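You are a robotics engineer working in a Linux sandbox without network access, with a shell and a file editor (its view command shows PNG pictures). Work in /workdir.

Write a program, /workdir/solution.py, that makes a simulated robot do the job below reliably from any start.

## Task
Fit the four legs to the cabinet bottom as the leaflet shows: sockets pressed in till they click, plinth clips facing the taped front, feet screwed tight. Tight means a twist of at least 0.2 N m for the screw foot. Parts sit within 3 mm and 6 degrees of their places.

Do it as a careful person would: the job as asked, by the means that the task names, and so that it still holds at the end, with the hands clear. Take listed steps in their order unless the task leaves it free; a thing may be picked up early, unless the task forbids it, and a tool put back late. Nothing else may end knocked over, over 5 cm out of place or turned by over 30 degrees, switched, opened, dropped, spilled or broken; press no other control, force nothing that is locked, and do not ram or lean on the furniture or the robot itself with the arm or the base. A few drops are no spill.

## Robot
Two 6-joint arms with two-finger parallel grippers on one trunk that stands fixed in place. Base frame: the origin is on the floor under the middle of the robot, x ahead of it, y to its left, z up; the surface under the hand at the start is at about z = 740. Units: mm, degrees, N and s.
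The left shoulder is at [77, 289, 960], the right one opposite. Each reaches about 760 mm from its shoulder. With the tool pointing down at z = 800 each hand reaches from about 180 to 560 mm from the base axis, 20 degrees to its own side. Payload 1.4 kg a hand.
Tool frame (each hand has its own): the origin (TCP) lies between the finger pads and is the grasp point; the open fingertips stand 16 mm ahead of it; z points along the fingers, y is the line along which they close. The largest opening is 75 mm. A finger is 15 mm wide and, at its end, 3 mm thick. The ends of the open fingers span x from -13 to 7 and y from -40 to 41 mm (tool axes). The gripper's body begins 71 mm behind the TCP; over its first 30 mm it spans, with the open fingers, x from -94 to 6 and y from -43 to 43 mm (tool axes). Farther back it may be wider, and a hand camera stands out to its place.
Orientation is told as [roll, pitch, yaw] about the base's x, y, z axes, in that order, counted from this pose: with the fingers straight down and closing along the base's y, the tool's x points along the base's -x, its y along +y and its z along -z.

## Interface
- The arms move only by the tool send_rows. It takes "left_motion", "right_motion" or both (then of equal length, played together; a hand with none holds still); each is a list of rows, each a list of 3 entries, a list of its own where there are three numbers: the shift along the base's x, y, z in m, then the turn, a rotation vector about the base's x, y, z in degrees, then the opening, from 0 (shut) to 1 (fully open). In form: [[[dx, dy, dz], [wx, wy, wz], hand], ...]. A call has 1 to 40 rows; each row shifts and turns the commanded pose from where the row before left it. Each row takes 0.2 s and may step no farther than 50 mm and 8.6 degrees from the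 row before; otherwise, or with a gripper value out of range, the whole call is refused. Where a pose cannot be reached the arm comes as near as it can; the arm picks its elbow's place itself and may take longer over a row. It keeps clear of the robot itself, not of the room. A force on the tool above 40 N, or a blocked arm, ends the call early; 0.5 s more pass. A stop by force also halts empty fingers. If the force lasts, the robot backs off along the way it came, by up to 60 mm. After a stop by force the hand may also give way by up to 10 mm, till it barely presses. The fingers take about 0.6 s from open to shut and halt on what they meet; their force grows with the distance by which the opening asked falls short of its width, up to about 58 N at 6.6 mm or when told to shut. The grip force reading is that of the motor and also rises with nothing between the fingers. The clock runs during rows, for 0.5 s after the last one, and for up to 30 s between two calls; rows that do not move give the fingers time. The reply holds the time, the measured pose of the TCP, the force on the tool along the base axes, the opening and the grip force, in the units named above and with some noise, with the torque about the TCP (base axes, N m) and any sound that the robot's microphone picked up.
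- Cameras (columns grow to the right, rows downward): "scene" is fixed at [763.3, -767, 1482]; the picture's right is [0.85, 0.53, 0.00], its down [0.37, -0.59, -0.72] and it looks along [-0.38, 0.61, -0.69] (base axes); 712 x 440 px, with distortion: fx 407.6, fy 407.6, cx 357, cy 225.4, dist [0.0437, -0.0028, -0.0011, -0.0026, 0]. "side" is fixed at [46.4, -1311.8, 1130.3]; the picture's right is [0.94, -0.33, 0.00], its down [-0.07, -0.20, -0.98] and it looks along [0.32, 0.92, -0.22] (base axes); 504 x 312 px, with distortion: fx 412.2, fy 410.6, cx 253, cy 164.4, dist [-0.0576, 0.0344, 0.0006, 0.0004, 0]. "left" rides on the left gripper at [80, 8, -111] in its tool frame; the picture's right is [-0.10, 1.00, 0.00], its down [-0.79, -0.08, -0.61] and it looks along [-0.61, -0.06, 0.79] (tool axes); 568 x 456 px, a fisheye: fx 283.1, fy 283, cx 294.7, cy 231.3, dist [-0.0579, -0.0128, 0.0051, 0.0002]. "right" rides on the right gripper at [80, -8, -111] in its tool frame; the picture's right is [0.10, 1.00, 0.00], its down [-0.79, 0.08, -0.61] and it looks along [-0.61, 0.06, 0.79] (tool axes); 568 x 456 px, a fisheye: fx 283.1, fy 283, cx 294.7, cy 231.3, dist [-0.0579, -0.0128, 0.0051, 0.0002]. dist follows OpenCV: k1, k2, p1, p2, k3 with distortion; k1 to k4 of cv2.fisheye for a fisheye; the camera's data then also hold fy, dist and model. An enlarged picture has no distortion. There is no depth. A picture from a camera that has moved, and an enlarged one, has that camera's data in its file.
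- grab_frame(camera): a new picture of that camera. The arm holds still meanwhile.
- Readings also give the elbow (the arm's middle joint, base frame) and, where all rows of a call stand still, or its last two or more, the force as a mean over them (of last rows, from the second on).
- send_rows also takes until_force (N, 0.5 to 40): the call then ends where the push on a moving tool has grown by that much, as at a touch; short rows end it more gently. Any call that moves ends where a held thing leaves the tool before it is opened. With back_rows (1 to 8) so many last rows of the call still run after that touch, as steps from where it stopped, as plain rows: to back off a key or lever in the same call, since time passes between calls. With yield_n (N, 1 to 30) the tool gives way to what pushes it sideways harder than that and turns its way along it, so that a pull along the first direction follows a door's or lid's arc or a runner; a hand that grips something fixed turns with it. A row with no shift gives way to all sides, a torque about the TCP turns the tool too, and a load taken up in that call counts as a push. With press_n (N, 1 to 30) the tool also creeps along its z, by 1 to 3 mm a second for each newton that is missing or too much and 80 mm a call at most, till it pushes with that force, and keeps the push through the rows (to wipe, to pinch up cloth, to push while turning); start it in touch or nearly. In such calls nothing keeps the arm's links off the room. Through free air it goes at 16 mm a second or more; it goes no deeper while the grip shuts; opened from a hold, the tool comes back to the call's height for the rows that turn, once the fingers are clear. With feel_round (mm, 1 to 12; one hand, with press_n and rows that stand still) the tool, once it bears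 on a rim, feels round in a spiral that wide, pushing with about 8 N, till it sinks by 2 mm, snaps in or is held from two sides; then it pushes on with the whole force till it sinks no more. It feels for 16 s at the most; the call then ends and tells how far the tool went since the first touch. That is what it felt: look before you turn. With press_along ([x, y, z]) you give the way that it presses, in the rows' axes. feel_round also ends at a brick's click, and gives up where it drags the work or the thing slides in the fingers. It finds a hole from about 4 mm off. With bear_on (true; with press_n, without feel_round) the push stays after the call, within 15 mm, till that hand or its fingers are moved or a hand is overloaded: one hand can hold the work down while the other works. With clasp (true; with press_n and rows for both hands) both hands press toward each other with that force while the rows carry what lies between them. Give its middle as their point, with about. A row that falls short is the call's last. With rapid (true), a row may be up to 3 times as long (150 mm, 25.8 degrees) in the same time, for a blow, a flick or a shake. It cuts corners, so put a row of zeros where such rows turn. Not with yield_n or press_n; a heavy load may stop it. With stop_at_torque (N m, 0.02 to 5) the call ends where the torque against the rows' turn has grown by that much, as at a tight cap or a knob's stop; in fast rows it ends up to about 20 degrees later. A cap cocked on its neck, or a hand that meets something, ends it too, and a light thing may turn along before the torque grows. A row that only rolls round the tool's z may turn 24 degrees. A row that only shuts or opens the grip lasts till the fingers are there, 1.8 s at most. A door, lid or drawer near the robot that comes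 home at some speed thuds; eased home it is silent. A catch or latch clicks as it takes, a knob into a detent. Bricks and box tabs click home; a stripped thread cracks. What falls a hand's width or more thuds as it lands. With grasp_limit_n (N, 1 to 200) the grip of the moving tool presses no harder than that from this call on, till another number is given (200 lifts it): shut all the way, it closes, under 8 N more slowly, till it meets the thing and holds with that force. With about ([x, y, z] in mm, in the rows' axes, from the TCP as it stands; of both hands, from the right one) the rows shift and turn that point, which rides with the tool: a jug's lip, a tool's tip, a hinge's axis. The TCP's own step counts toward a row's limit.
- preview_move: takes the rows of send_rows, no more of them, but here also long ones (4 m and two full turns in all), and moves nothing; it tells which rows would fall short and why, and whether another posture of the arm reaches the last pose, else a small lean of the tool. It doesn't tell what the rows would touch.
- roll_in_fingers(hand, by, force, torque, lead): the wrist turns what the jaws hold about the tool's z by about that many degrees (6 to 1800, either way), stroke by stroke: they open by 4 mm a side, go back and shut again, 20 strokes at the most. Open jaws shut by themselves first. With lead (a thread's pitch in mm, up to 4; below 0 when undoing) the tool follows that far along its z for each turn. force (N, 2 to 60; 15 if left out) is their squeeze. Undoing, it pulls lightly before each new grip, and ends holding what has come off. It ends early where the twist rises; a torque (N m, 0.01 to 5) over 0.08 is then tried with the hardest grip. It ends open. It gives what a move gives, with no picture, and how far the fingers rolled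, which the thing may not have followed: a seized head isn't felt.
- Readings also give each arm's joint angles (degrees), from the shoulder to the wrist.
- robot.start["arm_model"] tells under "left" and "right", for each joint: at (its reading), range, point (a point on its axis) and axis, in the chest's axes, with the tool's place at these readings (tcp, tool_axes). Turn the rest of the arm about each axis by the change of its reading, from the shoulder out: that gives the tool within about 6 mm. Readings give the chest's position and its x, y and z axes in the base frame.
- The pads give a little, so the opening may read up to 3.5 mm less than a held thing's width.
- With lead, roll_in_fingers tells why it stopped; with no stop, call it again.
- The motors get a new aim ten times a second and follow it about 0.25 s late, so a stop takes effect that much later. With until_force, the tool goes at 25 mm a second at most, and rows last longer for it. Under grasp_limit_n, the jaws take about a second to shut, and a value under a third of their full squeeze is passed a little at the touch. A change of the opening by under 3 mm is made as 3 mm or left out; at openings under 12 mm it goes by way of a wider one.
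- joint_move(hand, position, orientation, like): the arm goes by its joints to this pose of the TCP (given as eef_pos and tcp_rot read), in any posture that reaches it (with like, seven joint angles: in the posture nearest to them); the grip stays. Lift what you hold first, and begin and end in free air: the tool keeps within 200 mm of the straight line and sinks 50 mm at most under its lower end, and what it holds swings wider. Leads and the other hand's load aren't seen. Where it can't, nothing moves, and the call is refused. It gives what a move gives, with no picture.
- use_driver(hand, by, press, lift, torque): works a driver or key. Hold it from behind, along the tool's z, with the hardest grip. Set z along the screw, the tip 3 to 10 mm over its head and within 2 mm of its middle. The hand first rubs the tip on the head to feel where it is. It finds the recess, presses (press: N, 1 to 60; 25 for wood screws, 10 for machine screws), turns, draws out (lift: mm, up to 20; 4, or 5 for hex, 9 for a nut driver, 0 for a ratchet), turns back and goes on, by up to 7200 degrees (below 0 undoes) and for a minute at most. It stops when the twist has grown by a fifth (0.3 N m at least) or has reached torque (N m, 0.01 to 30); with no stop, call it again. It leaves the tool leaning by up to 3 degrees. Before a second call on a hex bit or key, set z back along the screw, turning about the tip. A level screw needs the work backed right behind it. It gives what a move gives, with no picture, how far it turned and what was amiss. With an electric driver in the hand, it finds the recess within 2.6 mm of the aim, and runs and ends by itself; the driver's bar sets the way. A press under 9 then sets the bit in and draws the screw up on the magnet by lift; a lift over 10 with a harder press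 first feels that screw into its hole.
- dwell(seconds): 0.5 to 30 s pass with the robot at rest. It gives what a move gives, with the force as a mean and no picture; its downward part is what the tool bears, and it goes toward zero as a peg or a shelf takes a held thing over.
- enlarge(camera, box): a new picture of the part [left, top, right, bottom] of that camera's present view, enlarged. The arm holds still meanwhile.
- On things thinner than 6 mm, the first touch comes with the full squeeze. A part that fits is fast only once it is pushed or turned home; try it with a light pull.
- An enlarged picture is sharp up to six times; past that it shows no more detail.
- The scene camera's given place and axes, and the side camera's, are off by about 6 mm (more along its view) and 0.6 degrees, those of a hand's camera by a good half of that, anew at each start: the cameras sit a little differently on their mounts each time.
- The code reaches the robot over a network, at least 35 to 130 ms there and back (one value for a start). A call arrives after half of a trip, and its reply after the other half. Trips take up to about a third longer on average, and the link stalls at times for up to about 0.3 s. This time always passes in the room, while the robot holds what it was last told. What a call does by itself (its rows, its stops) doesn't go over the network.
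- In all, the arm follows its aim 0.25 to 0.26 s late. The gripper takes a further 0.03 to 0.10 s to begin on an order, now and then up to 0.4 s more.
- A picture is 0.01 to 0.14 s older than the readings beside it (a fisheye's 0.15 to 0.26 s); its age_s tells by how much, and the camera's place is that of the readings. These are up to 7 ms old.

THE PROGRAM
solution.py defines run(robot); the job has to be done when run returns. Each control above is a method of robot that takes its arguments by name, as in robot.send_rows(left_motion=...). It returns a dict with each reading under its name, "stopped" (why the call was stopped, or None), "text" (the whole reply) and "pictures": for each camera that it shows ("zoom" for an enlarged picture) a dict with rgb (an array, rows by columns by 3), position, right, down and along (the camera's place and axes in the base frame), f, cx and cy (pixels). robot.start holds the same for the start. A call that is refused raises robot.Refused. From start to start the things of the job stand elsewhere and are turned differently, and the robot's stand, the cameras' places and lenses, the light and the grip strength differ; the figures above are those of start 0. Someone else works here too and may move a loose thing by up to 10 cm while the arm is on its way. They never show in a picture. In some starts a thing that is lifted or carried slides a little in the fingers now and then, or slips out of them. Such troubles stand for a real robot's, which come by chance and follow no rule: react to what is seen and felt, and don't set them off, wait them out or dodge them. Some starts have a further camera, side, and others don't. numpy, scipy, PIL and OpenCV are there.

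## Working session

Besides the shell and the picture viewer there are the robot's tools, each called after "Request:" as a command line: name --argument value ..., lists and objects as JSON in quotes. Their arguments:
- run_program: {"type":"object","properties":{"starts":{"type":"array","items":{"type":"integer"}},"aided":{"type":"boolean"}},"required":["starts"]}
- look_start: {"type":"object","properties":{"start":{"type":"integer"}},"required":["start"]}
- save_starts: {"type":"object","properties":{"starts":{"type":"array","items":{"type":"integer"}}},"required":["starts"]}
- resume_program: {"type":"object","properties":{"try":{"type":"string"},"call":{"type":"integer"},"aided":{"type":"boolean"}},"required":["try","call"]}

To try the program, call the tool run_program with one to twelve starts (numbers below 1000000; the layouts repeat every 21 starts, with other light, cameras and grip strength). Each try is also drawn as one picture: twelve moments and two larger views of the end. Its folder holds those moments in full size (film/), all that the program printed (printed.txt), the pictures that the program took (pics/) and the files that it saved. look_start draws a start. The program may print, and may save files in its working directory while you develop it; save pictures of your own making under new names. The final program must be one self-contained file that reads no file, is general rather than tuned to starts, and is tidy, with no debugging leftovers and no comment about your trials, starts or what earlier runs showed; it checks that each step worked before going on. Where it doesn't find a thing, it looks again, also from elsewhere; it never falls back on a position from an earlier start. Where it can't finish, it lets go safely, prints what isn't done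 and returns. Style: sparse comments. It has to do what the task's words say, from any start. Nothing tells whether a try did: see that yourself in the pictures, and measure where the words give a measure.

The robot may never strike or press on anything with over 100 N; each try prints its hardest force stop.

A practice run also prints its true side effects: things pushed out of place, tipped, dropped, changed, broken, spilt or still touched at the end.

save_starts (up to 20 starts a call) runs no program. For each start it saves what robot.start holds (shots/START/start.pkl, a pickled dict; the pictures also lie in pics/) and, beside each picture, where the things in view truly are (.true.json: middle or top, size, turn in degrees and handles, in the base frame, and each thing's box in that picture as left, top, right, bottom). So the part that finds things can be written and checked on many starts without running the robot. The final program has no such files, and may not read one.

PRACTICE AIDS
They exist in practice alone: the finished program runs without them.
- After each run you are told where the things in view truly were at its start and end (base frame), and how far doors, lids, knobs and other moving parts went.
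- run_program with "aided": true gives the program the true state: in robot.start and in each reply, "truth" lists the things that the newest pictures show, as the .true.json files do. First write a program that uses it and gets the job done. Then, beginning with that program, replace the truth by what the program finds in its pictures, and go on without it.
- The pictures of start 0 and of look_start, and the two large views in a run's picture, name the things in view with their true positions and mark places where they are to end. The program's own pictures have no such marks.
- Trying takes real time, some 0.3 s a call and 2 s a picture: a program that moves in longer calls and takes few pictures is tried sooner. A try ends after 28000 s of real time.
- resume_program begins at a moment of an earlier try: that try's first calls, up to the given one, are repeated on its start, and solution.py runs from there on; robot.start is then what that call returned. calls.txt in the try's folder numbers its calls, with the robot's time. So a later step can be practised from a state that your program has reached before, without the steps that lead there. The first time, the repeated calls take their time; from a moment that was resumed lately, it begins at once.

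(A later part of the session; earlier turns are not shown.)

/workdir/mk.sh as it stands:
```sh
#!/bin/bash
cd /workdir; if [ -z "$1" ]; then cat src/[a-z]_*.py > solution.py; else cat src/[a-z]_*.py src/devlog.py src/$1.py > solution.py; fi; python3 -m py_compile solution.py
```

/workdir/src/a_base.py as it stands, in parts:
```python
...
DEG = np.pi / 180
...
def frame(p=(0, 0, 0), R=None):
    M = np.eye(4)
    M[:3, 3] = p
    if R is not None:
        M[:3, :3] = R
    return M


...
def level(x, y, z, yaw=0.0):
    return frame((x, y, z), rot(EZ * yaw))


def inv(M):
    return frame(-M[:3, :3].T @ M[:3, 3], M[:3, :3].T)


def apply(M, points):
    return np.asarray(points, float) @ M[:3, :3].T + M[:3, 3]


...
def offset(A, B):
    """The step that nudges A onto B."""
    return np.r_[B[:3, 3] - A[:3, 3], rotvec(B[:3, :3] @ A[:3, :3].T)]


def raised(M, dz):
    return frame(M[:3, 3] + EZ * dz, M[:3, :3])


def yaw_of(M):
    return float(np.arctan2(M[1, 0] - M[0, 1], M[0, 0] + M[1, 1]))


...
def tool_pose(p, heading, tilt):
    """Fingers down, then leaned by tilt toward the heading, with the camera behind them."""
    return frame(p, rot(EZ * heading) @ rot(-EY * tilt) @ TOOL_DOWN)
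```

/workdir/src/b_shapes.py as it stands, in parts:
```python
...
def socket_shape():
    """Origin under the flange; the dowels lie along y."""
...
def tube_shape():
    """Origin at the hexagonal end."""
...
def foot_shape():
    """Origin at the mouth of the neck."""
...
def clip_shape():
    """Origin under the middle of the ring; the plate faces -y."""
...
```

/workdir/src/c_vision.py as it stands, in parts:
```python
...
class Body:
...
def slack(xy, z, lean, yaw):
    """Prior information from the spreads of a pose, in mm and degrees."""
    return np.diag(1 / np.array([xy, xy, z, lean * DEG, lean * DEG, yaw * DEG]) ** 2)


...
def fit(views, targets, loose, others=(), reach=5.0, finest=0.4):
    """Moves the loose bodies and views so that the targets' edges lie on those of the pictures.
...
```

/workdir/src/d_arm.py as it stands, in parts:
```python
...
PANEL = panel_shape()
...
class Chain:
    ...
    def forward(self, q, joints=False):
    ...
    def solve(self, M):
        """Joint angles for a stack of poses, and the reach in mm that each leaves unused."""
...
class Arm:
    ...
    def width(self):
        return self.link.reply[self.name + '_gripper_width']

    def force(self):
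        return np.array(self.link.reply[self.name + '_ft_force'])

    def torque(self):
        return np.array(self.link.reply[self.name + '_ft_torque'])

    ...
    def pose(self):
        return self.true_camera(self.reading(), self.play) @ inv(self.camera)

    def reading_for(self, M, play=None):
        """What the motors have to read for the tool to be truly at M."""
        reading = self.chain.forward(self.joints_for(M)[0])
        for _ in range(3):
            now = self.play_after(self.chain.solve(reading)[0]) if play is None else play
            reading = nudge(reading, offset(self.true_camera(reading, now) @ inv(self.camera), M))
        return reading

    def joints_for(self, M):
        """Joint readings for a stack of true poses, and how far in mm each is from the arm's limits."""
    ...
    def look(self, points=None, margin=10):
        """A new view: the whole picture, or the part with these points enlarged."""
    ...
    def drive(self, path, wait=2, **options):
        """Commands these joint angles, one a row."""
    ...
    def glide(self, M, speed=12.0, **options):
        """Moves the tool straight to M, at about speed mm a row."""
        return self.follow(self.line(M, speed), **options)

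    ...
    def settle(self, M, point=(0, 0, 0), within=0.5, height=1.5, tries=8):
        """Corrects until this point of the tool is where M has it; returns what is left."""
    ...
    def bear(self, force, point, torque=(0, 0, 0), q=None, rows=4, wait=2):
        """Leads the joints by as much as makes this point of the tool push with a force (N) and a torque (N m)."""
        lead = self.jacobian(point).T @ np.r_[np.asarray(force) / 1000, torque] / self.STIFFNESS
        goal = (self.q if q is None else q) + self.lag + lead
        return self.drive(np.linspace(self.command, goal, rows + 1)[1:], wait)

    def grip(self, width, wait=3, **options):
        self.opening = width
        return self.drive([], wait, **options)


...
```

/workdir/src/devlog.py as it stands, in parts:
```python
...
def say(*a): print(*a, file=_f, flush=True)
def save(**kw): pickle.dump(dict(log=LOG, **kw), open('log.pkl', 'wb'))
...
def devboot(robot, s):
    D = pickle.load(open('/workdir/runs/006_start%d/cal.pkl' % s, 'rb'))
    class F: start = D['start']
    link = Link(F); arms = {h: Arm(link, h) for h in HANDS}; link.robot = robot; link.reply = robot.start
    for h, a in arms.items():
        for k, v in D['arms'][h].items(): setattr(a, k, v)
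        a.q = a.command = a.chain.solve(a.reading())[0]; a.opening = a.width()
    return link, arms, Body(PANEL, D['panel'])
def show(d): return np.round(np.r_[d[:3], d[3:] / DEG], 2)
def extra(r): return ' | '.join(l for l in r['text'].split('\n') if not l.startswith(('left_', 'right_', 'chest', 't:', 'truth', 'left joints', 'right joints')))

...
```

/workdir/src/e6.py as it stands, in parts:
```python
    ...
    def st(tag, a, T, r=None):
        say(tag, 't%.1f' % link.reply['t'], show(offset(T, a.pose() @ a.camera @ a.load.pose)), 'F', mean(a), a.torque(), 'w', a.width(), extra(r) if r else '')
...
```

```bash
cd /workdir && ls runs/012_start0 && cat runs/012_start0/dev.txt | tail -40 && tail -5 runs/012_start0/calls.txt | cut -c1-300; ls shots/0 shots/0/pics; cat shots/0/pics/*scene.true.json | head -80
```

```text
calls.txt
dev.txt
film
film.png
log.pkl
pics
printed.txt
s001_see.jpg
s002_held.jpg
s003_target.jpg
s004_done.jpg
s005_see.jpg
s006_held.jpg
s007_target.jpg
s008_done.jpg
s009_see.jpg
s010_held.jpg
s011_target.jpg
solution.py
F4 t301.5 [-1.11 -0.02  0.02  0.14  0.2   0.13] F [-1.45 -1.21  4.08] [-0.06  0.04 -0.02] w 30.6 stops so far: 1
F8 t303.3 [-1.64 -0.31 -0.87  0.1   0.29  0.15] F [-0.83 -0.56  8.98] [-0.05  0.01  0.  ] w 30.6 stops so far: 1
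F12 t305.0 [-2.48 -0.92 -2.06  0.05  0.38  0.29] F [ 0.65  1.5  12.6 ] [-0.04  0.04 -0.04] w 30.6 stops so far: 1
F16 t306.8 [-3.99 -1.8  -3.23 -0.15  0.73  0.38] F [ 0.21  0.99 16.52] [-0.06  0.02 -0.04] w 30.6 stops so far: 1
relax t308.5 [-1.12  0.74  0.28  0.35  0.13  0.37] F [-2.67 -3.99  0.7 ] [ 0.   -0.06 -0.01] w 30.6 
open [-0.04  0.04  0.1  -0.01 -0.01  0.05]
done 0.864204570621509 [ 0.11  0.38  1.27  0.13 -0.07 -1.41]
seen 0.8883446523064839 [ 2.14  2.06  0.57  0.14 -0.66 -0.39]
[ 0.26 -0.18 -0.69] 330.8
at [ 1.41 -0.23 -0.03  0.11 -0.1  -0.53]
grip 40.1 [-0.34 -0.01 -0.4  -0.    0.    0.09] stops so far: 1
held 0.9236643451392378 [ 0.13  0.78 -0.17  0.22 -0.67 -0.41]
target 0.46650184848664034 [ 0.91 -0.15  0.01 -0.    0.09 -0.02]
[ 0.2  -0.31 -0.39] 345.5
hover t345.5 [-0.43  0.08 77.39  0.14  0.25 -0.13] F [ 1.64 -1.08  1.12] [0.   0.06 0.01] w 40.1 
dn92 t347.0 [-0.05  0.45 68.14 -0.05 -0.22 -0.12] F [ 0.87 -0.4   1.14] [-0.01  0.02  0.03] w 40.1 stops so far: 1
dn82 t348.6 [-1.39 -0.24 56.76 -0.12  0.17 -0.01] F [-2.11  1.66  0.81] [-0.04  0.02  0.  ] w 40.1 stops so far: 1
dn76 t350.0 [-0.07  0.44 51.94  0.17 -0.15  0.05] F [ 0.54 -0.89  1.  ] [0.   0.05 0.04] w 40.1 stops so far: 1
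dn70 t351.3 [-0.48 -0.39 45.75 -0.16 -0.03 -0.17] F [-0.69 -0.05  1.17] [0.02 0.   0.  ] w 40.1 stops so far: 1
dn55 t353.1 [-1.02  0.59 29.62 -0.01 -0.01 -0.01] F [ 1.72 -1.    1.25] [0.01 0.02 0.01] w 40.1 stops so far: 1
dn40 t354.8 [-0.52  0.5  17.07 -0.25 -0.39  0.12] F [0.25 0.16 1.59] [0.01 0.06 0.01] w 40.1 stops so far: 1
dn24 t356.8 [-0.98  0.74  0.45 -0.29 -0.21 -0.41] F [-0.24  0.14  0.43] [ 0.05 -0.01  0.01] w 40.1 stops so far: 1
dn20 t358.1 [ 0.17 -0.13 -1.1  -0.39 -0.45  0.03] F [-1.26  0.75  1.95] [-0.06  0.04 -0.02] w 40.1 stops so far: 1
F4 t359.9 [ 0.14  0.13 -1.36 -0.34 -0.49  0.1 ] F [ 2.27 -2.03  5.01] [-0.12  0.11 -0.03] w 40.1 stops so far: 1
F8 t361.7 [-0.49 -0.27 -1.62 -0.52 -0.35  0.11] F [ 1.38 -0.48  9.7 ] [-0.18  0.11 -0.04] w 40.1 stops so far: 1
relax t363.4 [-0.05  0.27 -1.05 -0.54 -0.72  0.13] F [ 1.   -0.79  1.08] [-0.07  0.05 -0.02] w 40.1 
open [ 0.11  0.11  0.09  0.08 -0.11  0.  ]
done 0.8580473102159714 [-0.61 -0.02 -1.06 -0.83  0.47  0.09]
seen 0.6393287169071892 [-2.16  0.43  1.32 -0.42  0.3   0.  ]
[-0.19 -0.29  0.2 ] 391.8
at [ 0.84 -0.8  -0.28 -0.05 -0.21 -0.54]
grip 55.2 [ 0.1   0.11  0.    0.18 -0.    0.08] stops so far: 1
held 0.6844808452715155 [-0.2   1.04  0.17  0.1   0.4  -0.  ]
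target 0.5693929921669468 [-1.75  0.53  0.37  0.07  0.12 -0.21]
[ 0.23 -0.43  0.89] 407.9
hover t407.9 [-0.25  0.34 22.11  0.18 -0.04 79.9 ] F [-0.71 -0.78 -2.26] [ 0.01  0.03 -0.02] w 55.1 
dn95 t409.2 [ 0.51 -1.03 18.94 -0.31 -0.24 80.05] F [0.75 0.74 0.47] [-0.03  0.04  0.  ] w 55.1 stops so far: 1
dn91 t410.8 [-0.26 -1.23 15.54 -0.18 -0.07 80.15] F [1.19 1.11 2.9 ] [-0.12  0.03  0.  ] w 55.1 stops so far: 1
dn87 t412.4 [-0.43 -1.44 15.33 -0.15 -0.35 80.13] F [2.49 2.55 3.48] [-0.19  0.07  0.  ] w 55.1 stops so far: 1
F4 t414.1 [-0.89 -1.83 14.57 -0.17 -0.11 80.12] F [-0.43 -0.53  3.48] [ 0.   -0.02  0.02] w 55.1 stops so far: 1
228 407.9 s send_rows
229 409.2 s send_rows
230 410.8 s send_rows
231 412.4 s send_rows
232 414.1 s send_rows
shots/0:
pics
start.pkl

shots/0/pics:
000_left.json
000_left.png
000_left.true.json
000_right.json
000_right.png
000_right.true.json
000_scene.json
000_scene.png
000_scene.true.json
000_side.json
000_side.png
000_side.true.json
{"time_s": 0.0, "things": [{"name": "bottom panel", "centre": [453.0, 1.0, 749.0], "size": [264.0, 300.0, 18.0], "yaw": 175.0, "tilt": 0, "foot_top_z": [740.0, 758.0], "box": [339, 163, 481, 268]}, {"name": "leg tube", "centre": [432.0, -347.0, 797.0], "size": [32.0, 32.0, 96.0], "yaw": -41.0, "tilt": 0, "foot_top_z": [749.0, 845.0], "box": [323, 261, 339, 298]}, {"name": "leg tube", "centre": [278.0, -217.0, 788.0], "size": [32.0, 32.0, 96.0], "yaw": -80.0, "tilt": 0, "foot_top_z": [740.0, 836.0], "box": [303, 203, 317, 239]}, {"name": "leg tube", "centre": [639.0, -334.0, 756.0], "size": [32.0, 32.0, 96.0], "yaw": -91.0, "tilt": 90, "foot_top_z": [738.0, 774.0], "box": [395, 315, 443, 349]}, {"name": "leg tube", "centre": [651.0, -264.0, 756.0], "size": [32.0, 32.0, 96.0], "yaw": 79.0, "tilt": 90, "foot_top_z":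 [734.0, 777.0], "box": [417, 292, 462, 329]}, {"name": "plinth clip", "centre": [359.0, 352.0, 759.0], "size": [44.0, 52.0, 20.0], "yaw": -81.0, "tilt": 0, "foot_top_z": [749.0, 769.0], "box": [424, 130, 442, 143]}, {"name": "plinth clip", "centre": [373.0, 258.0, 759.0], "size": [44.0, 52.0, 20.0], "yaw": -81.0, "tilt": 0, "foot_top_z": [749.0, 769.0], "box": [415, 144, 434, 159]}, {"name": "leg socket", "centre": [549.0, 382.0, 770.0], "size": [52.0, 66.0, 38.0], "yaw": -81.0, "tilt": 0, "foot_top_z": [751.0, 788.0], "box": [481, 138, 505, 155]}, {"name": "leg socket", "centre": [564.0, 288.0, 770.0], "size": [52.0, 66.0, 38.0], "yaw": -81.0, "tilt": 0, "foot_top_z": [751.0, 788.0], "box": [475, 154, 499, 172]}, {"name": "leg socket", "centre": [452.0, 367.0, 770.0], "size": [52.0, 66.0, 38.0], "yaw": -81.0, "tilt": 0, "foot_top_z": [751.0, 788.0], "box": [450, 132, 473, 149]}, {"name": "leg socket", "centre": [461.0, 257.0, 770.0], "size": [52.0, 66.0, 38.0], "yaw": 50.0, "tilt": 0, "foot_top_z": [751.0, 788.0], "box": [440, 149, 464, 168]}, {"name": "screw foot", "centre": [306.0, -317.0, 771.0], "size": [58.0, 58.0, 44.0], "yaw": 141.0, "tilt": 0, "foot_top_z": [749.0, 793.0], "box": [281, 241, 307, 268]}, {"name": "screw foot", "centre": [391.0, -449.0, 764.0], "size": [58.0, 58.0, 44.0], "yaw": -176.0, "tilt": 75, "foot_top_z": [724.0, 804.0], "box": [270, 301, 302, 333]}, {"name": "screw foot", "centre": [504.0, -322.0, 771.0], "size": [58.0, 58.0, 44.0], "yaw": 105.0, "tilt": 0, "foot_top_z": [749.0, 793.0], "box": [352, 277, 380, 307]}, {"name": "screw foot", "centre": [526.0, -501.0, 762.0], "size": [58.0, 58.0, 44.0], "yaw": -140.0, "tilt": 0, "foot_top_z": [740.0, 784.0], "box": [309, 347, 341, 383]}, {"name": "socket board", "centre": [469.0, 309.0, 750.0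], "size": [220.0, 280.0, 21.0], "yaw": -81.0, "tilt": 0, "foot_top_z": [740.0, 761.0], "box": [406, 130, 510, 190]}]}
```

```bash
cd /workdir && ls runs/012_start0/film; cat runs/012_start0/printed.txt | tail -5; ls start0/pics
```

```text
00_145s.png
01_166s.png
02_176s.png
03_197s.png
04_224s.png
05_250s.png
06_266s.png
07_298s.png
08_331s.png
09_369s.png
10_390s.png
11_414s.png
000_left.json
000_left.png
000_right.json
000_right.png
000_scene.json
000_scene.png
000_side.json
000_side.png
```

View /workdir/start0/pics/000_scene.png

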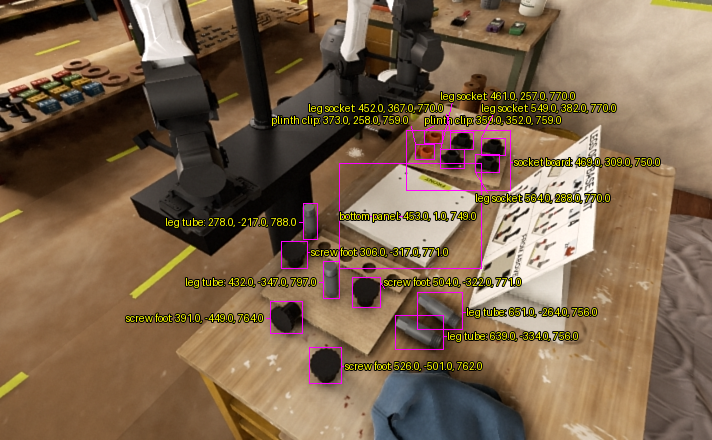

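```bash
cd /workdir && cat > src/e7.py <<'EOF'
SOCKET, TUBE, CLIP, FOOT = socket_shape(), tube_shape(), clip_shape(), foot_shape()
def run(robot):
    link, arms, panel = devboot(robot, 0); a = arms['right']
    D = pickle.load(open('/workdir/runs/012_start0/log.pkl', 'rb'))
    a.lag, a.command, a.opening = D['lag'], D['command'], 0
    tube = D['tube']; load = a.camera @ D['load']; c = tube[:3, 3]
    G = tool_pose((0, 0, 43), 0, 25 * DEG) @ frame((3, 0, 0))
    def at(h, hd): return level(c[0], c[1], c[2] + h, hd) @ inv(level(0, 0, 0, -3 * DEG) ) @ inv(load) if 0 else level(c[0], c[1], c[2] + h, hd + 3 * DEG) @ inv(load)
    say([(hd, int(a.joints_for(at(85, hd * DEG))[1])) for hd in range(-60, 180, 15)])
    point = load[:3, 3]
    def now():
        L = a.pose() @ load; return L[2, 3] - c[2], yaw_of(L) - 3 * DEG, (L[:2, 3] - c[:2])
    def mean(): return np.array(link.reply.get('right_mean force', a.force()))
    def arc(h, h1, hd0, hd1, F, step=8, **kw):
        n = int(abs(hd1 - hd0) / (step * DEG)) + 1
        qs = [a.chain.solve(a.reading_for(at(h + (h1 - h) * (i + 1) / n, hd0 + (hd1 - hd0) * (i + 1) / n)))[0] for i in range(n)]
        cmds, before = [], a.q
        for q in qs:
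            heading = np.clip(a.heading + (q - before) / (0.08 * DEG), -1, 1)
            a.lag = a.FRICTION * heading; a.heading, before = heading, q
            M, P, A = a.chain.forward(q, True); J = np.c_[np.cross(A, apply(M, point) - P), A].T
            cmds.append(q + a.lag + J.T @ np.r_[0, 0, -F / 1000, 0, 0, 0] / a.STIFFNESS)
        return a.drive(cmds, 2, **kw)
    for k in range(22):
        h, hd, xy = now()
        r = arc(h, h - .5, hd, 5 * DEG, 4)
        h2, hd2, xy2 = now()
        say(k, 't%.1f' % link.reply['t'], 'h %.1f -> %.1f' % (h, h2), 'hd %.1f -> %.1f' % (hd / DEG, hd2 / DEG), xy2, 'F', mean(), 'T', a.torque(), 'w', a.width(), extra(r))
        if r['stopped'] or abs(a.torque()[2]) > 0.25 or hd2 > 12 * DEG: break
        a.bear((0, 0, 0), point, rows=1, wait=0); a.grip(66, 2)
        arc(h2, h2, hd2, 100 * DEG, 0)
        a.settle(at(h2, 100 * DEG), point, within=1.2, height=0.7, tries=3)
        a.grip(0, 3)
    save()
EOF
./mk.sh e7
```

```text
(no output)
```

Request:
resume_program --try "012_start0" --call 232

```text
start 0: the program ran to its end; ended at 609 s after 108 calls; force stops 0; side effects: legs foot2 is still touched; picture: runs/013_start0/film.png
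truly, at the start (base frame, mm): bottom panel middle [453.0, 1.0, 749.0], turned 175.0 degrees; leg tube middle [432.0, -347.0, 797.0], turned -41.0 degrees; leg tube middle [278.0, -217.0, 788.0], turned -80.0 degrees; leg tube middle [639.0, -334.0, 756.0], turned -91.0 degrees; leg tube middle [651.0, -264.0, 756.0], turned 79.0 degrees; plinth clip middle [359.0, 352.0, 759.0], turned -81.0 degrees; plinth clip middle [373.0, 258.0, 759.0], turned -81.0 degrees; leg socket middle [549.0, 382.0, 770.0], turned -81.0 degrees; leg socket middle [564.0, 288.0, 770.0], turned -81.0 degrees; leg socket middle [452.0, 367.0, 770.0], turned -81.0 degrees; leg socket middle [461.0, 257.0, 770.0], turned 50.0 degrees; screw foot middle [306.0, -317.0, 771.0], turned 141.0 degrees; screw foot middle [391.0, -449.0, 764.0], turned -176.0 degrees; screw foot middle [504.0, -322.0, 771.0], turned 105.0 degrees; screw foot middle [526.0, -501.0, 762.0], turned -140.0 degrees; socket board middle [469.0, 309.0, 750.0], turned -81.0 degrees
truly, at the end (base frame, mm): bottom panel middle [400.0, -12.0, 749.0], turned 154.0 degrees; leg tube middle [362.0, 121.0, 810.0], turned -35.0 degrees; leg tube middle [278.0, -217.0, 788.0], turned -80.0 degrees; leg tube middle [639.0, -334.0, 756.0], turned -91.0 degrees; leg tube middle [651.0, -264.0, 756.0], turned 79.0 degrees; plinth clip middle [359.0, 352.0, 759.0], turned -81.0 degrees; plinth clip middle [365.0, 127.0, 796.0], turned 151.0 degrees; leg socket middle [528.0, 42.0, 767.0], turned 154.0 degrees; leg socket middle [564.0, 288.0, 770.0], turned -81.0 degrees; leg socket middle [362.0, 122.0, 767.0], turned 153.0 degrees; leg socket middle [461.0, 257.0, 770.0], turned 50.0 degrees; screw foot middle [303.0, -326.0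, 771.0], turned 140.0 degrees; screw foot middle [388.0, -461.0, 764.0], turned -177.0 degrees; screw foot middle [362.0, 121.0, 862.0], turned 157.0 degrees; screw foot middle [526.0, -501.0, 762.0], turned -140.0 degrees; socket board middle [470.0, 309.0, 750.0], turned -81.0 degrees
```

```bash
cd /workdir && cat runs/013_start0/dev.txt | cut -c1-260
```

```text
[(-60, -35), (-45, -24), (-30, -2), (-15, 14), (0, 29), (15, 40), (30, 47), (45, 50), (60, 48), (75, 42), (90, 31), (105, 17), (120, 1), (135, -19), (150, -32), (165, -47)]
0 t417.1 h 92.9 -> 92.0 hd 77.2 -> 5.2 [-1.15 -1.04] F [-4.31 -8.14  2.22] T [-0.01  0.04  0.06] w 55.2 stops so far: 1
1 t430.9 h 88.1 -> 86.1 hd 100.1 -> 5.1 [-1.75  0.56] F [-3.56 -6.59  1.95] T [0.09 0.01 0.05] w 55.3 stops so far: 1
2 t444.3 h 83.8 -> 81.7 hd 100.0 -> 5.1 [ 1.31 -0.51] F [-2.53 -5.61  1.89] T [ 0.   -0.01  0.08] w 55.8 stops so far: 1
3 t455.6 h 82.1 -> 80.3 hd 99.9 -> 4.9 [ 1.19 -0.36] F [-2.68 -6.08  2.21] T [ 0.07 -0.03  0.08] w 56.3 stops so far: 1
4 t468.4 h 80.2 -> 78.3 hd 100.0 -> 5.2 [0.17 0.35] F [-1.31 -3.28  2.85] T [ 0.12 -0.05  0.09] w 56.4 stops so far: 1
5 t480.9 h 78.6 -> 76.9 hd 99.8 -> 5.2 [ 0.46 -0.61] F [-2.26 -4.4   2.86] T [-0.02 -0.02  0.05] w 56.2 stops so far: 1
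6 t494.5 h 78.7 -> 76.1 hd 100.0 -> 5.2 [-0.34 -0.16] F [-2.67 -5.6   1.97] T [0.06 0.02 0.06] w 55.8 stops so far: 1
7 t506.9 h 75.9 -> 73.9 hd 100.0 -> 5.0 [0.35 0.13] F [-2.65 -5.86  1.87] T [0.05 0.01 0.06] w 55.4 stops so far: 1
8 t519.4 h 73.8 -> 71.8 hd 99.7 -> 4.8 [ 0.38 -0.79] F [-3.68 -7.02  1.61] T [-0.01 -0.02  0.05] w 54.9 stops so far: 1
9 t532.2 h 70.8 -> 68.6 hd 99.9 -> 5.0 [ 0.19 -0.46] F [-2.32 -5.81  2.03] T [ 0.11 -0.02  0.07] w 54.9 stops so far: 1
10 t544.8 h 68.2 -> 65.9 hd 99.7 -> 5.1 [-0.48 -0.48] F [-2.26 -4.73  2.67] T [-0.07  0.04  0.1 ] w 55.0 stops so far: 1
11 t558.3 h 64.2 -> 61.7 hd 100.0 -> 4.9 [-0.61 -0.12] F [-2.5  -5.73  2.09] T [ 0.06 -0.02  0.04] w 55.3 stops so far: 1
12 t570.9 h 61.5 -> 59.6 hd 99.7 -> 4.9 [-0.08 -0.59] F [-2.79 -5.81  1.93] T [ 0.06 -0.05  0.05] w 55.4 stops so far: 1
13 t583.4 h 59.9 -> 58.0 hd 100.0 -> 5.0 [-0.51  0.12] F [-3.51 -7.24  1.89] T [ 0.04 -0.03  0.07] w 55.2 stops so far: 1
14 t596.0 h 57.9 -> 55.8 hd 99.9 -> 5.0 [ 0.02 -0.01] F [-2.98 -6.31  2.26] T [ 0.09 -0.02  0.08] w 54.5 stops so far: 1
15 t608.6 h 55.8 -> 54.1 hd 100.1 -> 11.1 [-5.82  6.75] F [-1.49 -3.92  2.2 ] T [ 0.08 -0.11  1.  ] w 54.4 stops so far: 1
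```

```bash
cd /workdir && tail -12 runs/013_start0/calls.txt
python3 - <<'EOF'
import pickle
D=pickle.load(open('/workdir/runs/013_start0/log.pkl','rb'))
for n,kw,r,t in D['log'][-8:]:
    print(n,len(kw.get('right_motion',[])),r['t'],r['right_gripper_width'],r['right_ft_torque'])
print(D['log'][-1][2]['text'])
EOF
```

```text
329 588.7 s send_rows
330 589.9 s send_rows
331 591.0 s send_rows
332 592.4 s send_rows
333 596.0 s send_rows
334 596.7 s send_rows
335 597.9 s send_rows
336 601.3 s send_rows
337 602.5 s send_rows
338 603.6 s send_rows
339 605.0 s send_rows
340 608.6 s send_rows
send_rows 15 596.0 54.5 [0.09, -0.02, 0.08]
send_rows 1 596.7 54.5 [0.08, -0.04, -0.01]
send_rows 2 597.9 65.5 [0.08, -0.09, 0.04]
send_rows 14 601.3 65.5 [0.04, -0.03, -0.05]
send_rows 3 602.5 65.5 [0.0, -0.01, -0.01]
send_rows 3 603.6 65.5 [0.0, 0.02, 0.0]
send_rows 3 605.0 53.7 [0.04, -0.04, 0.0]
send_rows 15 608.6 54.4 [0.08, -0.11, 1.0]
t: 608.6
left_eef_pos: [263.5, 387.8, 982.8]
left_tcp_rot: [2.9, -3.8, 23.6]
left_ft_force: [-0.1, -0.3, 0.6]
left_mean force: [0.25, 0.16, -0.25]
left_ft_torque: [-0.05, -0.03, -0.04]
left_gripper_width: 60.1
left_grip_force: 0.0
left_joint angles: [-21.5, -4.8, 0.0, 108.1, 73.1, 93.0, 2.1]
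left_elbow: [58.0, 299.1, 1223.0]
right_eef_pos: [355.7, 125.8, 868.5]
right_tcp_rot: [1.7, -25.3, 18.4]
right_ft_force: [-0.1, -2.2, 2.2]
right_mean force: [-1.49, -3.92, 2.2]
right_ft_torque: [0.08, -0.11, 1.0]
right_gripper_width: 54.4
right_grip_force: 57.4
right_joint angles: [57.0, 47.2, 0.0, 64.1, 47.3, 104.1, 35.5]
right_elbow: [176.1, -121.0, 1139.1]
right joints allow a turn about the tool's z of: [70.0, -160.0]
chest position: [-0.1, -0.0, 960.0]
chest axes: [[1.0, 0.0, 0.0], [0.0, 1.0, 0.0], [0.0, 0.0, 1.0]]
stops so far: 1
```

```bash
cd /workdir && python3 - <<'EOF'
s=open('src/e7.py').read()
i=s.index('    for k in range(22):')
s=s[:i].replace("a.lag, a.command, a.opening = D['lag'], D['command'], 0","""a.opening = 0
    a.command = a.q; a.lag = a.FRICTION * 0""")+'''    def st(tag, r):
        h2, hd2, xy2 = now()
        say(tag, 't%.1f' % link.reply['t'], 'h %.1f' % h2, 'hd %.1f' % (hd2 / DEG), 'cmd %.1f' % (offset(a.chain.forward(a.q), a.chain.forward(a.command))[5] / DEG), xy2, 'F', mean(), 'T', a.torque(), 'w', a.width(), link.reply['right_grip_force'], extra(r))
    h, hd, xy = now()
    r = arc(h, h - .5, hd, 30 * DEG, 3, step=2, stop_at_torque=0.12); st('stop', r)
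    for k in range(3): r = a.drive([], 3); st('wait', r)
    for T in (0.1, 0.2, 0.3, 0.3, 0.3, 0.4, 0.4, 0.4, 0.5, 0.5, 0):
        r = a.bear((0, 0, -2), point, (0, 0, -T), rows=2, wait=2); st('T%.1f' % T, r)
    for g in (4, 6, 8):
        a.grip(66, 3); h, hd, xy = now(); arc(h, h, hd, 70 * DEG, 0); r = a.grip(0, 8, grasp_limit_n=g); st('grip%d' % g, r)
        for j in range(5):
            h, hd, xy = now(); r = arc(h, h, hd, hd - 2.5 * DEG, 0, step=1); st('slip', r)
            if abs(a.torque()[2]) > .55: break
        a.bear((0, 0, 0), point)
    save()
'''
open('src/e8.py','w').write(s)
EOF
./mk.sh e8
```

```text
(no output)
```

Request:
resume_program --try "013_start0" --call 339

```text
start 0: the program ran to its end; ended at 677 s after 42 calls; force stops 0; side effects: legs foot2 is still touched; picture: runs/014_start0/film.png
truly, at the start (base frame, mm): bottom panel middle [453.0, 1.0, 749.0], turned 175.0 degrees; leg tube middle [432.0, -347.0, 797.0], turned -41.0 degrees; leg tube middle [278.0, -217.0, 788.0], turned -80.0 degrees; leg tube middle [639.0, -334.0, 756.0], turned -91.0 degrees; leg tube middle [651.0, -264.0, 756.0], turned 79.0 degrees; plinth clip middle [359.0, 352.0, 759.0], turned -81.0 degrees; plinth clip middle [373.0, 258.0, 759.0], turned -81.0 degrees; leg socket middle [549.0, 382.0, 770.0], turned -81.0 degrees; leg socket middle [564.0, 288.0, 770.0], turned -81.0 degrees; leg socket middle [452.0, 367.0, 770.0], turned -81.0 degrees; leg socket middle [461.0, 257.0, 770.0], turned 50.0 degrees; screw foot middle [306.0, -317.0, 771.0], turned 141.0 degrees; screw foot middle [391.0, -449.0, 764.0], turned -176.0 degrees; screw foot middle [504.0, -322.0, 771.0], turned 105.0 degrees; screw foot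 middle [526.0, -501.0, 762.0], turned -140.0 degrees; socket board middle [469.0, 309.0, 750.0], turned -81.0 degrees
truly, at the end (base frame, mm): bottom panel middle [453.0, 1.0, 749.0], turned 175.0 degrees; leg tube middle [368.0, 112.0, 810.0], turned -10.0 degrees; leg tube middle [278.0, -217.0, 788.0], turned -80.0 degrees; leg tube middle [639.0, -334.0, 756.0], turned -91.0 degrees; leg tube middle [651.0, -264.0, 756.0], turned 79.0 degrees; plinth clip middle [359.0, 352.0, 759.0], turned -81.0 degrees; plinth clip middle [370.0, 118.0, 796.0], turned 175.0 degrees; leg socket middle [553.0, 97.0, 767.0], turned 175.0 degrees; leg socket middle [564.0, 288.0, 770.0], turned -81.0 degrees; leg socket middle [369.0, 112.0, 767.0], turned 175.0 degrees; leg socket middle [461.0, 257.0, 770.0], turned 50.0 degrees; screw foot middle [306.0, -317.0, 771.0], turned 141.0 degrees; screw foot middle [391.0, -449.0, 764.0], turned -176.0 degrees; screw foot middle [368.0, 112.0, 862.0], turned -169.0 degrees; screw foot middle [526.0, -501.0, 762.0], turned -140.0 degrees; socket board middle [469.0, 309.0, 750.0], turned -81.0 degrees
```

```bash
cd /workdir && cat runs/014_start0/dev.txt | cut -c1-260 | sed 's/stops so far: 1//'
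```

```text
[(-60, -35), (-45, -24), (-30, -2), (-15, 14), (0, 29), (15, 40), (30, 47), (45, 50), (60, 48), (75, 42), (90, 31), (105, 17), (120, 1), (135, -19), (150, -32), (165, -47)]
stop t612.7 h 55.5 hd 59.2 cmd 0.0 [ 0.04 -0.47] F [-0.5 -0.4  0.5] T [ 0.02 -0.04  0.11] w 53.7 58.2  | stopped in row 22 (right hand): the torque grew by the amount asked; the commanded pose is now the measured one
wait t613.8 h 55.4 hd 59.2 cmd 0.0 [ 0.01 -0.54] F [-0.08 -0.42  0.54] T [-0.02  0.03  0.09] w 53.7 58.4 
wait t615.0 h 55.4 hd 59.2 cmd 0.0 [ 0.01 -0.54] F [-0.17 -0.4   0.2 ] T [0.   0.04 0.07] w 53.7 57.7 
wait t616.1 h 55.4 hd 59.2 cmd 0.0 [ 0.01 -0.54] F [ 0.17 -0.76  0.1 ] T [-0.01  0.06  0.09] w 53.7 58.1 
T0.1 t617.5 h 55.0 hd 59.2 cmd -0.6 [-0.22 -1.12] F [0.69 0.23 2.01] T [0.   0.01 0.11] w 53.7 57.7 
T0.2 t618.9 h 54.9 hd 58.9 cmd -1.0 [ 0.   -1.35] F [1.8  1.88 2.7 ] T [-0.06  0.12  0.16] w 53.7 57.6 
T0.3 t620.2 h 54.9 hd 58.4 cmd -1.5 [-0.08 -1.24] F [-0.4  -0.93  1.78] T [0.02 0.02 0.21] w 53.7 58.0 
T0.3 t621.5 h 54.8 hd 57.9 cmd -1.4 [ 0.06 -1.34] F [-2.34 -4.14  1.08] T [ 0.05 -0.06  0.24] w 53.7 57.1 
T0.3 t622.9 h 54.9 hd 57.8 cmd -1.8 [-0.01 -1.27] F [-2.48 -3.22  0.32] T [ 0.1  -0.03  0.23] w 53.7 57.7 
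T0.4 t624.3 h 54.6 hd 56.9 cmd -1.7 [ 0.06 -1.22] F [-0.29 -0.62  1.81] T [ 0.05 -0.03  0.25] w 53.7 58.0 
T0.4 t625.6 h 54.7 hd 56.3 cmd -2.0 [ 0.32 -1.13] F [-2.66 -2.23  1.25] T [ 0.05 -0.11  0.28] w 53.7 58.4 
T0.4 t627.0 h 54.8 hd 55.2 cmd -1.5 [ 0.77 -1.32] F [2.15 2.78 2.48] T [-0.05 -0.03  0.23] w 53.7 58.4 
T0.5 t628.3 h 54.7 hd 54.0 cmd -2.0 [ 0.8  -1.27] F [1.01 1.29 2.82] T [ 0.01 -0.06  0.27] w 53.7 57.6 
T0.5 t629.7 h 54.7 hd 52.9 cmd -2.1 [ 1.01 -1.36] F [0.66 1.06 2.23] T [ 0.03 -0.1   0.31] w 53.7 58.1 
T0.0 t631.0 h 55.1 hd 53.2 cmd -0.7 [ 1.   -0.81] F [-0.99 -0.89  1.55] T [-0.07 -0.01  0.24] w 53.7 58.1 
grip4 t636.9 h 52.8 hd 69.9 cmd 0.3 [0.24 0.3 ] F [0.48 0.79 0.74] T [-0.02  0.01  0.01] w 55.3 6.7 
slip t638.5 h 53.2 hd 67.8 cmd -0.6 [0.23 0.17] F [3.32 3.03 0.79] T [ 0.01 -0.02  0.11] w 55.3 6.5 
slip t640.1 h 53.0 hd 66.2 cmd -1.0 [0.35 0.15] F [ 0.06 -1.2   0.02] T [ 0.06 -0.03  0.22] w 55.2 6.6 
slip t641.6 h 53.1 hd 64.8 cmd -1.4 [0.72 0.57] F [4.17 3.44 1.08] T [0.   0.03 0.25] w 55.2 7.3 
slip t643.2 h 53.1 hd 63.0 cmd -0.9 [0.34 0.42] F [ 2.22  0.73 -0.82] T [-0.03  0.06  0.26] w 55.3 6.4 
slip t644.8 h 53.0 hd 61.1 cmd -0.9 [1.03 0.89] F [ 2.97  2.51 -0.02] T [-0.03  0.08  0.14] w 54.9 4.5 
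grip6 t652.0 h 52.1 hd 69.7 cmd 0.4 [-1.28  0.38] F [-0.4  -0.18  0.4 ] T [0.   0.   0.01] w 55.2 6.8 
slip t653.6 h 52.4 hd 67.6 cmd -0.8 [-0.24  0.64] F [3.44 3.61 0.29] T [-0.01  0.11  0.14] w 55.2 6.8 
slip t655.2 h 52.4 hd 66.2 cmd -1.2 [-0.62  0.78] F [ 1.32  0.66 -0.13] T [0.   0.05 0.26] w 55.2 6.6 
slip t656.8 h 52.1 hd 64.6 cmd -1.1 [-0.62  0.48] F [2.59 1.56 0.16] T [0.02 0.06 0.22] w 55.1 6.4 
slip t658.3 h 52.0 hd 63.3 cmd -1.4 [-0.45  0.79] F [-0.29 -1.89 -0.27] T [-0.04  0.1   0.25] w 55.1 6.5 
slip t659.9 h 52.1 hd 61.6 cmd -1.0 [-0.11  1.65] F [4.12 3.45 0.44] T [-0.04  0.11  0.15] w 54.8 4.3 
grip8 t667.3 h 50.5 hd 70.1 cmd 0.1 [-1.51  1.03] F [-1.91 -1.77 -0.15] T [-0.01 -0.03 -0.03] w 54.8 11.7 
slip t669.0 h 50.3 hd 68.0 cmd -0.9 [-0.66  0.04] F [ 0.18 -0.66 -0.32] T [-0.08  0.15  0.11] w 54.8 12.1 
slip t670.5 h 50.8 hd 66.6 cmd -1.3 [-1.48  1.07] F [3.61 2.88 0.48] T [-0.1   0.12  0.21] w 54.8 11.8 
slip t672.1 h 50.9 hd 65.6 cmd -1.6 [-1.54  1.41] F [3.38 2.63 0.3 ] T [-0.07  0.14  0.3 ] w 54.8 11.2 
slip t673.7 h 50.9 hd 64.3 cmd -1.8 [-0.59  0.78] F [ 1.4   0.75 -0.35] T [0.   0.12 0.31] w 54.8 11.9 
slip t675.3 h 51.0 hd 63.1 cmd -1.4 [-1.24  1.59] F [1.58 0.35 0.13] T [-0.04  0.15  0.31] w 54.8 11.5 
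```

```bash
cd /workdir && python3 - <<'EOF'
s=open('src/e8.py').read()
i=s.index('    h, hd, xy = now()\n    r = arc(h, h - .5, hd, 30')
s=s[:i]+'''    def pan():
        P = Body(PANEL, panel.pose); v = a.look(); sh, _ = fit([v], [P], {P: slack(5, 1, .2, 3)}, reach=8); say('panel', sh[P], show(offset(panel.pose, P.pose)))
    pan(); h, hd, xy = now()
    r = arc(h, h - .5, hd, 30 * DEG, 3, step=4, stop_at_torque=0.15); st('stop', r)
    for top in (0.42, 0.55, 0.7):
        for k in range(14):
            h1, hd, xy = now(); lead = offset(a.chain.forward(a.q), a.chain.forward(a.command))[5]
            r = arc(h, h, hd + lead, hd + lead - 2 * DEG, 3, step=1); st('step', r)
            if a.torque()[2] > top: break
        pan()
        r = a.bear((0, 0, 0), point); st('relax', r)
        if top == 0.42:
            for k in range(8):
                h1, hd, xy = now(); lead = offset(a.chain.forward(a.q), a.chain.forward(a.command))[5]
                r = arc(h, h, hd + lead, hd + lead + 4 * DEG, 0, step=1); st('undo', r)
            h1, hd, xy = now(); r = arc(h, h, hd, 20 * DEG, 3, step=2, stop_at_torque=0.3); st('stop', r)
    a.grip(75); a.glide(raised(a.pose(), 80))
    save()
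'''
open('src/e9.py','w').write(s)
EOF
./mk.sh e9
```

```text
(no output)
```

Request:
resume_program --try "013_start0" --call 339

```text
start 0: the program ran to its end; ended at 667 s after 36 calls; force stops 0; side effects: none; picture: runs/015_start0/film.png
truly, at the start (base frame, mm): bottom panel middle [453.0, 1.0, 749.0], turned 175.0 degrees; leg tube middle [432.0, -347.0, 797.0], turned -41.0 degrees; leg tube middle [278.0, -217.0, 788.0], turned -80.0 degrees; leg tube middle [639.0, -334.0, 756.0], turned -91.0 degrees; leg tube middle [651.0, -264.0, 756.0], turned 79.0 degrees; plinth clip middle [359.0, 352.0, 759.0], turned -81.0 degrees; plinth clip middle [373.0, 258.0, 759.0], turned -81.0 degrees; leg socket middle [549.0, 382.0, 770.0], turned -81.0 degrees; leg socket middle [564.0, 288.0, 770.0], turned -81.0 degrees; leg socket middle [452.0, 367.0, 770.0], turned -81.0 degrees; leg socket middle [461.0, 257.0, 770.0], turned 50.0 degrees; screw foot middle [306.0, -317.0, 771.0], turned 141.0 degrees; screw foot middle [391.0, -449.0, 764.0], turned -176.0 degrees; screw foot middle [504.0, -322.0, 771.0], turned 105.0 degrees; screw foot middle [526.0, -501.0, 762.0], turned -140.0 degrees; socket board middle [469.0, 309.0, 750.0], turned -81.0 degrees
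truly, at the end (base frame, mm): bottom panel middle [453.0, 1.0, 749.0], turned 175.0 degrees; leg tube middle [369.0, 112.0, 810.0], turned -5.0 degrees; leg tube middle [278.0, -217.0, 788.0], turned -80.0 degrees; leg tube middle [639.0, -334.0, 756.0], turned -91.0 degrees; leg tube middle [651.0, -264.0, 756.0], turned 79.0 degrees; plinth clip middle [359.0, 352.0, 759.0], turned -81.0 degrees; plinth clip middle [370.0, 118.0, 796.0], turned 174.0 degrees; leg socket middle [553.0, 97.0, 767.0], turned 175.0 degrees; leg socket middle [564.0, 288.0, 770.0], turned -81.0 degrees; leg socket middle [369.0, 112.0, 767.0], turned 175.0 degrees; leg socket middle [461.0, 257.0, 770.0], turned 50.0 degrees; screw foot middle [306.0, -317.0, 771.0], turned 141.0 degrees; screw foot middle [391.0, -449.0, 764.0], turned -176.0 degrees; screw foot middle [369.0, 112.0, 862.0], turned -173.0 degrees; screw foot middle [526.0, -501.0, 762.0], turned -140.0 degrees; socket board middle [469.0, 309.0, 750.0], turned -81.0 degrees
```

```bash
cd /workdir; cat runs/015_start0/dev.txt | cut -c1-200 | sed 's/stops so far: 1//' | tail -n +2; python3 -c "
import pickle
D=pickle.load(open('/workdir/runs/015_start0/log.pkl','rb'))
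print(sum(t for *_,t in D['log']), len(D['log']), D['log'][-1][2]['t']-D['log'][1][2]['t'])"
```

```text
panel 0.5254349667137974 [-0.4  -0.12 -0.38 -0.07  0.15  0.01]
stop t611.2 h 55.4 hd 55.3 cmd 0.0 [-0.07 -0.63] F [-0.3 -0.6  0.9] T [0.01 0.01 0.05] w 53.7 58.0  | stopped in row 14 (right hand): the torque grew by the amount asked; the commanded 
step t612.8 h 54.6 hd 54.2 cmd -1.1 [-0.85 -0.59] F [ 0.75 -0.14  3.54] T [-0.01  0.01  0.21] w 53.7 58.3 
step t614.3 h 54.8 hd 52.4 cmd -1.6 [-0.6  -0.86] F [-0.35 -1.55  2.66] T [0.01 0.01 0.29] w 53.7 57.2 
step t615.9 h 54.8 hd 50.5 cmd -1.9 [-0.8  -0.53] F [ 0.91 -0.5   2.96] T [-0.03  0.04  0.31] w 53.7 57.7 
step t617.5 h 54.8 hd 48.2 cmd -1.8 [-0.52 -0.6 ] F [ 0.58 -1.19  1.48] T [ 0.09 -0.03  0.37] w 53.7 58.5 
step t619.0 h 54.8 hd 46.1 cmd -1.9 [-0.49 -0.68] F [-0.61 -1.85  1.65] T [ 0.03 -0.03  0.36] w 53.7 58.4 
step t620.6 h 54.6 hd 44.1 cmd -2.1 [-0.13 -1.01] F [1.33 0.68 1.79] T [ 0.02 -0.03  0.41] w 53.7 57.4 
step t622.2 h 54.4 hd 41.8 cmd -1.9 [-0.49 -0.38] F [-0.1  -2.38  1.85] T [ 0.1  -0.04  0.37] w 53.7 58.0 
step t623.8 h 54.4 hd 39.9 cmd -2.2 [-0.57 -0.26] F [-0.15 -1.69  1.48] T [ 0.1  -0.04  0.42] w 53.7 58.2 
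step t625.4 h 54.3 hd 38.7 cmd -3.2 [-0.37 -0.43] F [2.17 0.07 2.37] T [0.05 0.03 0.63] w 53.7 58.0 
panel 0.5118483187366509 [-1.31 -0.92 -0.98 -0.17  0.02 -0.18]
relax t627.2 h 54.9 hd 39.5 cmd -1.1 [ 0.18 -0.43] F [-1.55 -3.44  0.22] T [ 0.11 -0.03  0.38] w 53.7 58.0 
undo t629.0 h 55.3 hd 42.4 cmd 0.3 [ 0.12 -0.35] F [-0.67 -0.6  -0.3 ] T [ 0.   -0.03  0.05] w 53.7 58.1 
undo t630.8 h 55.4 hd 46.2 cmd 0.7 [ 0.03 -0.33] F [0.35 0.85 0.22] T [-0.01 -0.09 -0.05] w 53.7 57.7 
undo t632.6 h 55.4 hd 50.3 cmd 0.8 [-0.2  -0.34] F [-0.51 -0.07  0.25] T [ 0.   -0.05 -0.05] w 53.7 58.1 
undo t634.4 h 55.2 hd 53.0 cmd 2.2 [-0.5  -0.08] F [-2.23 -1.43  0.07] T [ 0.03 -0.06 -0.33] w 53.7 57.8 
undo t636.1 h 55.7 hd 57.3 cmd 2.1 [-0.78  0.52] F [0.08 1.8  0.92] T [-0.08  0.08 -0.31] w 53.7 58.0 
undo t638.1 h 55.4 hd 61.3 cmd 2.2 [-0.33 -0.03] F [0.01 1.32 0.2 ] T [-0.02 -0.03 -0.33] w 53.7 58.3 
undo t640.2 h 54.9 hd 65.6 cmd 2.1 [-0.08 -0.59] F [1.84 3.91 1.65] T [ 0.02 -0.09 -0.29] w 53.7 58.3 
undo t642.2 h 55.3 hd 70.2 cmd 1.7 [-0.25 -0.46] F [0.54 1.99 0.9 ] T [-0.06 -0.04 -0.25] w 53.7 57.6 
stop t646.8 h 55.5 hd 47.9 cmd 0.0 [-0.24 -0.17] F [-0.6 -0.7  0.8] T [0.05 0.01 0.18] w 53.7 58.0  | stopped in row 14 (right hand): the torque grew by the amount asked; the commanded 
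step t648.3 h 54.6 hd 46.5 cmd -1.2 [ 0.28 -1.54] F [-1.02 -2.19  2.45] T [ 0.04 -0.01  0.35] w 53.7 57.7 
step t649.9 h 54.8 hd 44.7 cmd -1.5 [-0.21 -0.9 ] F [2.16 1.75 2.16] T [ 0.01 -0.02  0.37] w 53.7 58.0 
step t651.5 h 54.7 hd 42.9 cmd -1.9 [-0.21 -1.07] F [-0.97 -2.11  0.96] T [ 0.07 -0.04  0.4 ] w 53.7 57.7 
step t653.0 h 54.7 hd 40.4 cmd -1.6 [-0.34 -0.89] F [1.76 0.99 1.88] T [ 0.06 -0.03  0.43] w 53.7 57.8 
step t654.6 h 54.4 hd 39.3 cmd -2.6 [-0.55 -0.62] F [ 0.2  -1.82  3.48] T [0.11 0.01 0.51] w 53.7 58.2 
step t656.2 h 54.4 hd 38.1 cmd -3.5 [-0.78 -0.52] F [ 0.96 -1.59  2.62] T [0.01 0.02 0.74] w 53.7 57.9 
panel 0.5016403467185184 [-1.73 -1.03 -0.71 -0.17  0.01 -0.2 ]
relax t658.0 h 55.1 hd 39.0 cmd -1.2 [-0.13 -0.23] F [-0.05 -1.87  0.38] T [0.1  0.05 0.47] w 53.7 58.3 
step t659.6 h 54.5 hd 38.5 cmd -3.1 [ 0.35 -1.49] F [-1.6  -3.77  1.56] T [ 0.09 -0.03  0.62] w 53.7 57.7 
step t661.2 h 54.5 hd 37.3 cmd -4.1 [-0.91 -0.48] F [ 2.05 -0.41  2.46] T [0.17 0.01 0.88] w 53.7 57.6 
panel 0.5054212513742455 [-1.71 -1.22 -0.66 -0.12 -0.03 -0.25]
relax t663.0 h 55.4 hd 38.7 cmd -1.6 [-0.42 -0.06] F [1.89 0.77 0.57] T [0.13 0.12 0.52] w 53.7 58.3 
195.83053421974182 36 55.59999999999991
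```

```bash
cd /workdir
python3 -c "
import pickle
for run in ('015','013','012','010'):
    D=pickle.load(open('/workdir/runs/%s_start0/log.pkl'%run,'rb')); L=D['log']; tp=None; out=[]
    for n,kw,r,t in L:
        if tp and 't' in r: out.append((n[:4],round(r['t']-tp,1),round(t,1)))
        if 't' in r: tp=r['t']
    print(run, out[:24], sum(o[1] for o in out), sum(o[2] for o in out))
"
```

```text
015 [('send', 1.6, 5.0), ('send', 1.5, 5.4), ('send', 1.6, 5.2), ('send', 1.6, 5.4), ('send', 1.5, 4.8), ('send', 1.6, 4.6), ('send', 1.6, 4.3), ('send', 1.6, 4.9), ('send', 1.6, 4.5), ('send', 1.8, 4.9), ('send', 1.8, 5.3), ('send', 1.8, 4.5), ('send', 1.8, 5.5), ('send', 1.8, 6.0), ('send', 1.7, 5.6), ('send', 2.0, 6.9), ('send', 2.1, 6.1), ('send', 2.0, 6.1), ('send', 4.6, 15.4), ('send', 1.5, 5.0), ('send', 1.6, 4.3), ('send', 1.6, 4.8), ('send', 1.5, 5.0), ('send', 1.6, 5.4)] 55.6 167.3
013 [('send', 0.8, 1.9), ('send', 1.1, 1.6), ('send', 3.5, 3.2), ('send', 1.1, 1.1), ('send', 1.2, 2.3), ('send', 1.1, 1.2), ('send', 1.4, 3.0), ('send', 3.6, 11.4), ('send', 0.9, 2.5), ('send', 1.1, 2.1), ('send', 3.4, 3.7), ('send', 1.2, 1.2), ('send', 1.1, 1.3), ('send', 2.1, 4.1), ('send', 3.6, 10.2), ('send', 0.8, 2.1), ('send', 0.9, 1.5), ('send', 3.5, 4.1), ('send', 1.1, 1.0), ('send', 1.4, 2.7), ('send', 3.6, 9.5), ('send', 1.0, 2.1), ('send', 1.1, 1.6), ('send', 3.4, 3.3)] 191.5 341.3
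012 [('send', 2.6, 4.0), ('send', 2.3, 2.9), ('send', 1.9, 2.2), ('send', 1.4, 1.6), ('send', 1.8, 3.5), ('send', 2.5, 5.0), ('send', 4.6, 8.6), ('send', 2.0, 4.0), ('send', 2.0, 3.2), ('send', 1.1, 1.9), ('send', 1.2, 2.0), ('send', 1.1, 2.2), ('send', 1.2, 1.7), ('send', 1.4, 2.4), ('send', 1.3, 2.5), ('send', 2.0, 3.5), ('send', 1.8, 3.4), ('send', 1.8, 4.5), ('send', 1.7, 4.0), ('send', 1.8, 4.0), ('send', 1.7, 4.1), ('send', 1.8, 3.6), ('send', 1.7, 3.8), ('send', 1.8, 4.2)] 148.3 228.2
010 [('send', 2.4, 2.6), ('send', 2.0, 2.1), ('send', 1.4, 1.5), ('send', 1.8, 4.1), ('send', 2.3, 5.4), ('send', 4.8, 10.4), ('send', 2.1, 5.7), ('send', 1.8, 3.7), ('send', 1.1, 2.7), ('send', 1.2, 2.5), ('send', 1.3, 2.6), ('send', 1.2, 2.2), ('send', 1.2, 2.2), ('send', 1.1, 3.1), ('send', 1.2, 2.2), ('send', 1.3, 2.9), ('send', 1.6, 3.0), ('send', 1.7, 3.3), ('send', 1.8, 3.6), ('send', 1.7, 3.7), ('send', 1.8, 4.6), ('send', 1.8, 3.5), ('send', 1.7, 4.1), ('send', 1.8, 4.1)] 109.5 214.9
```

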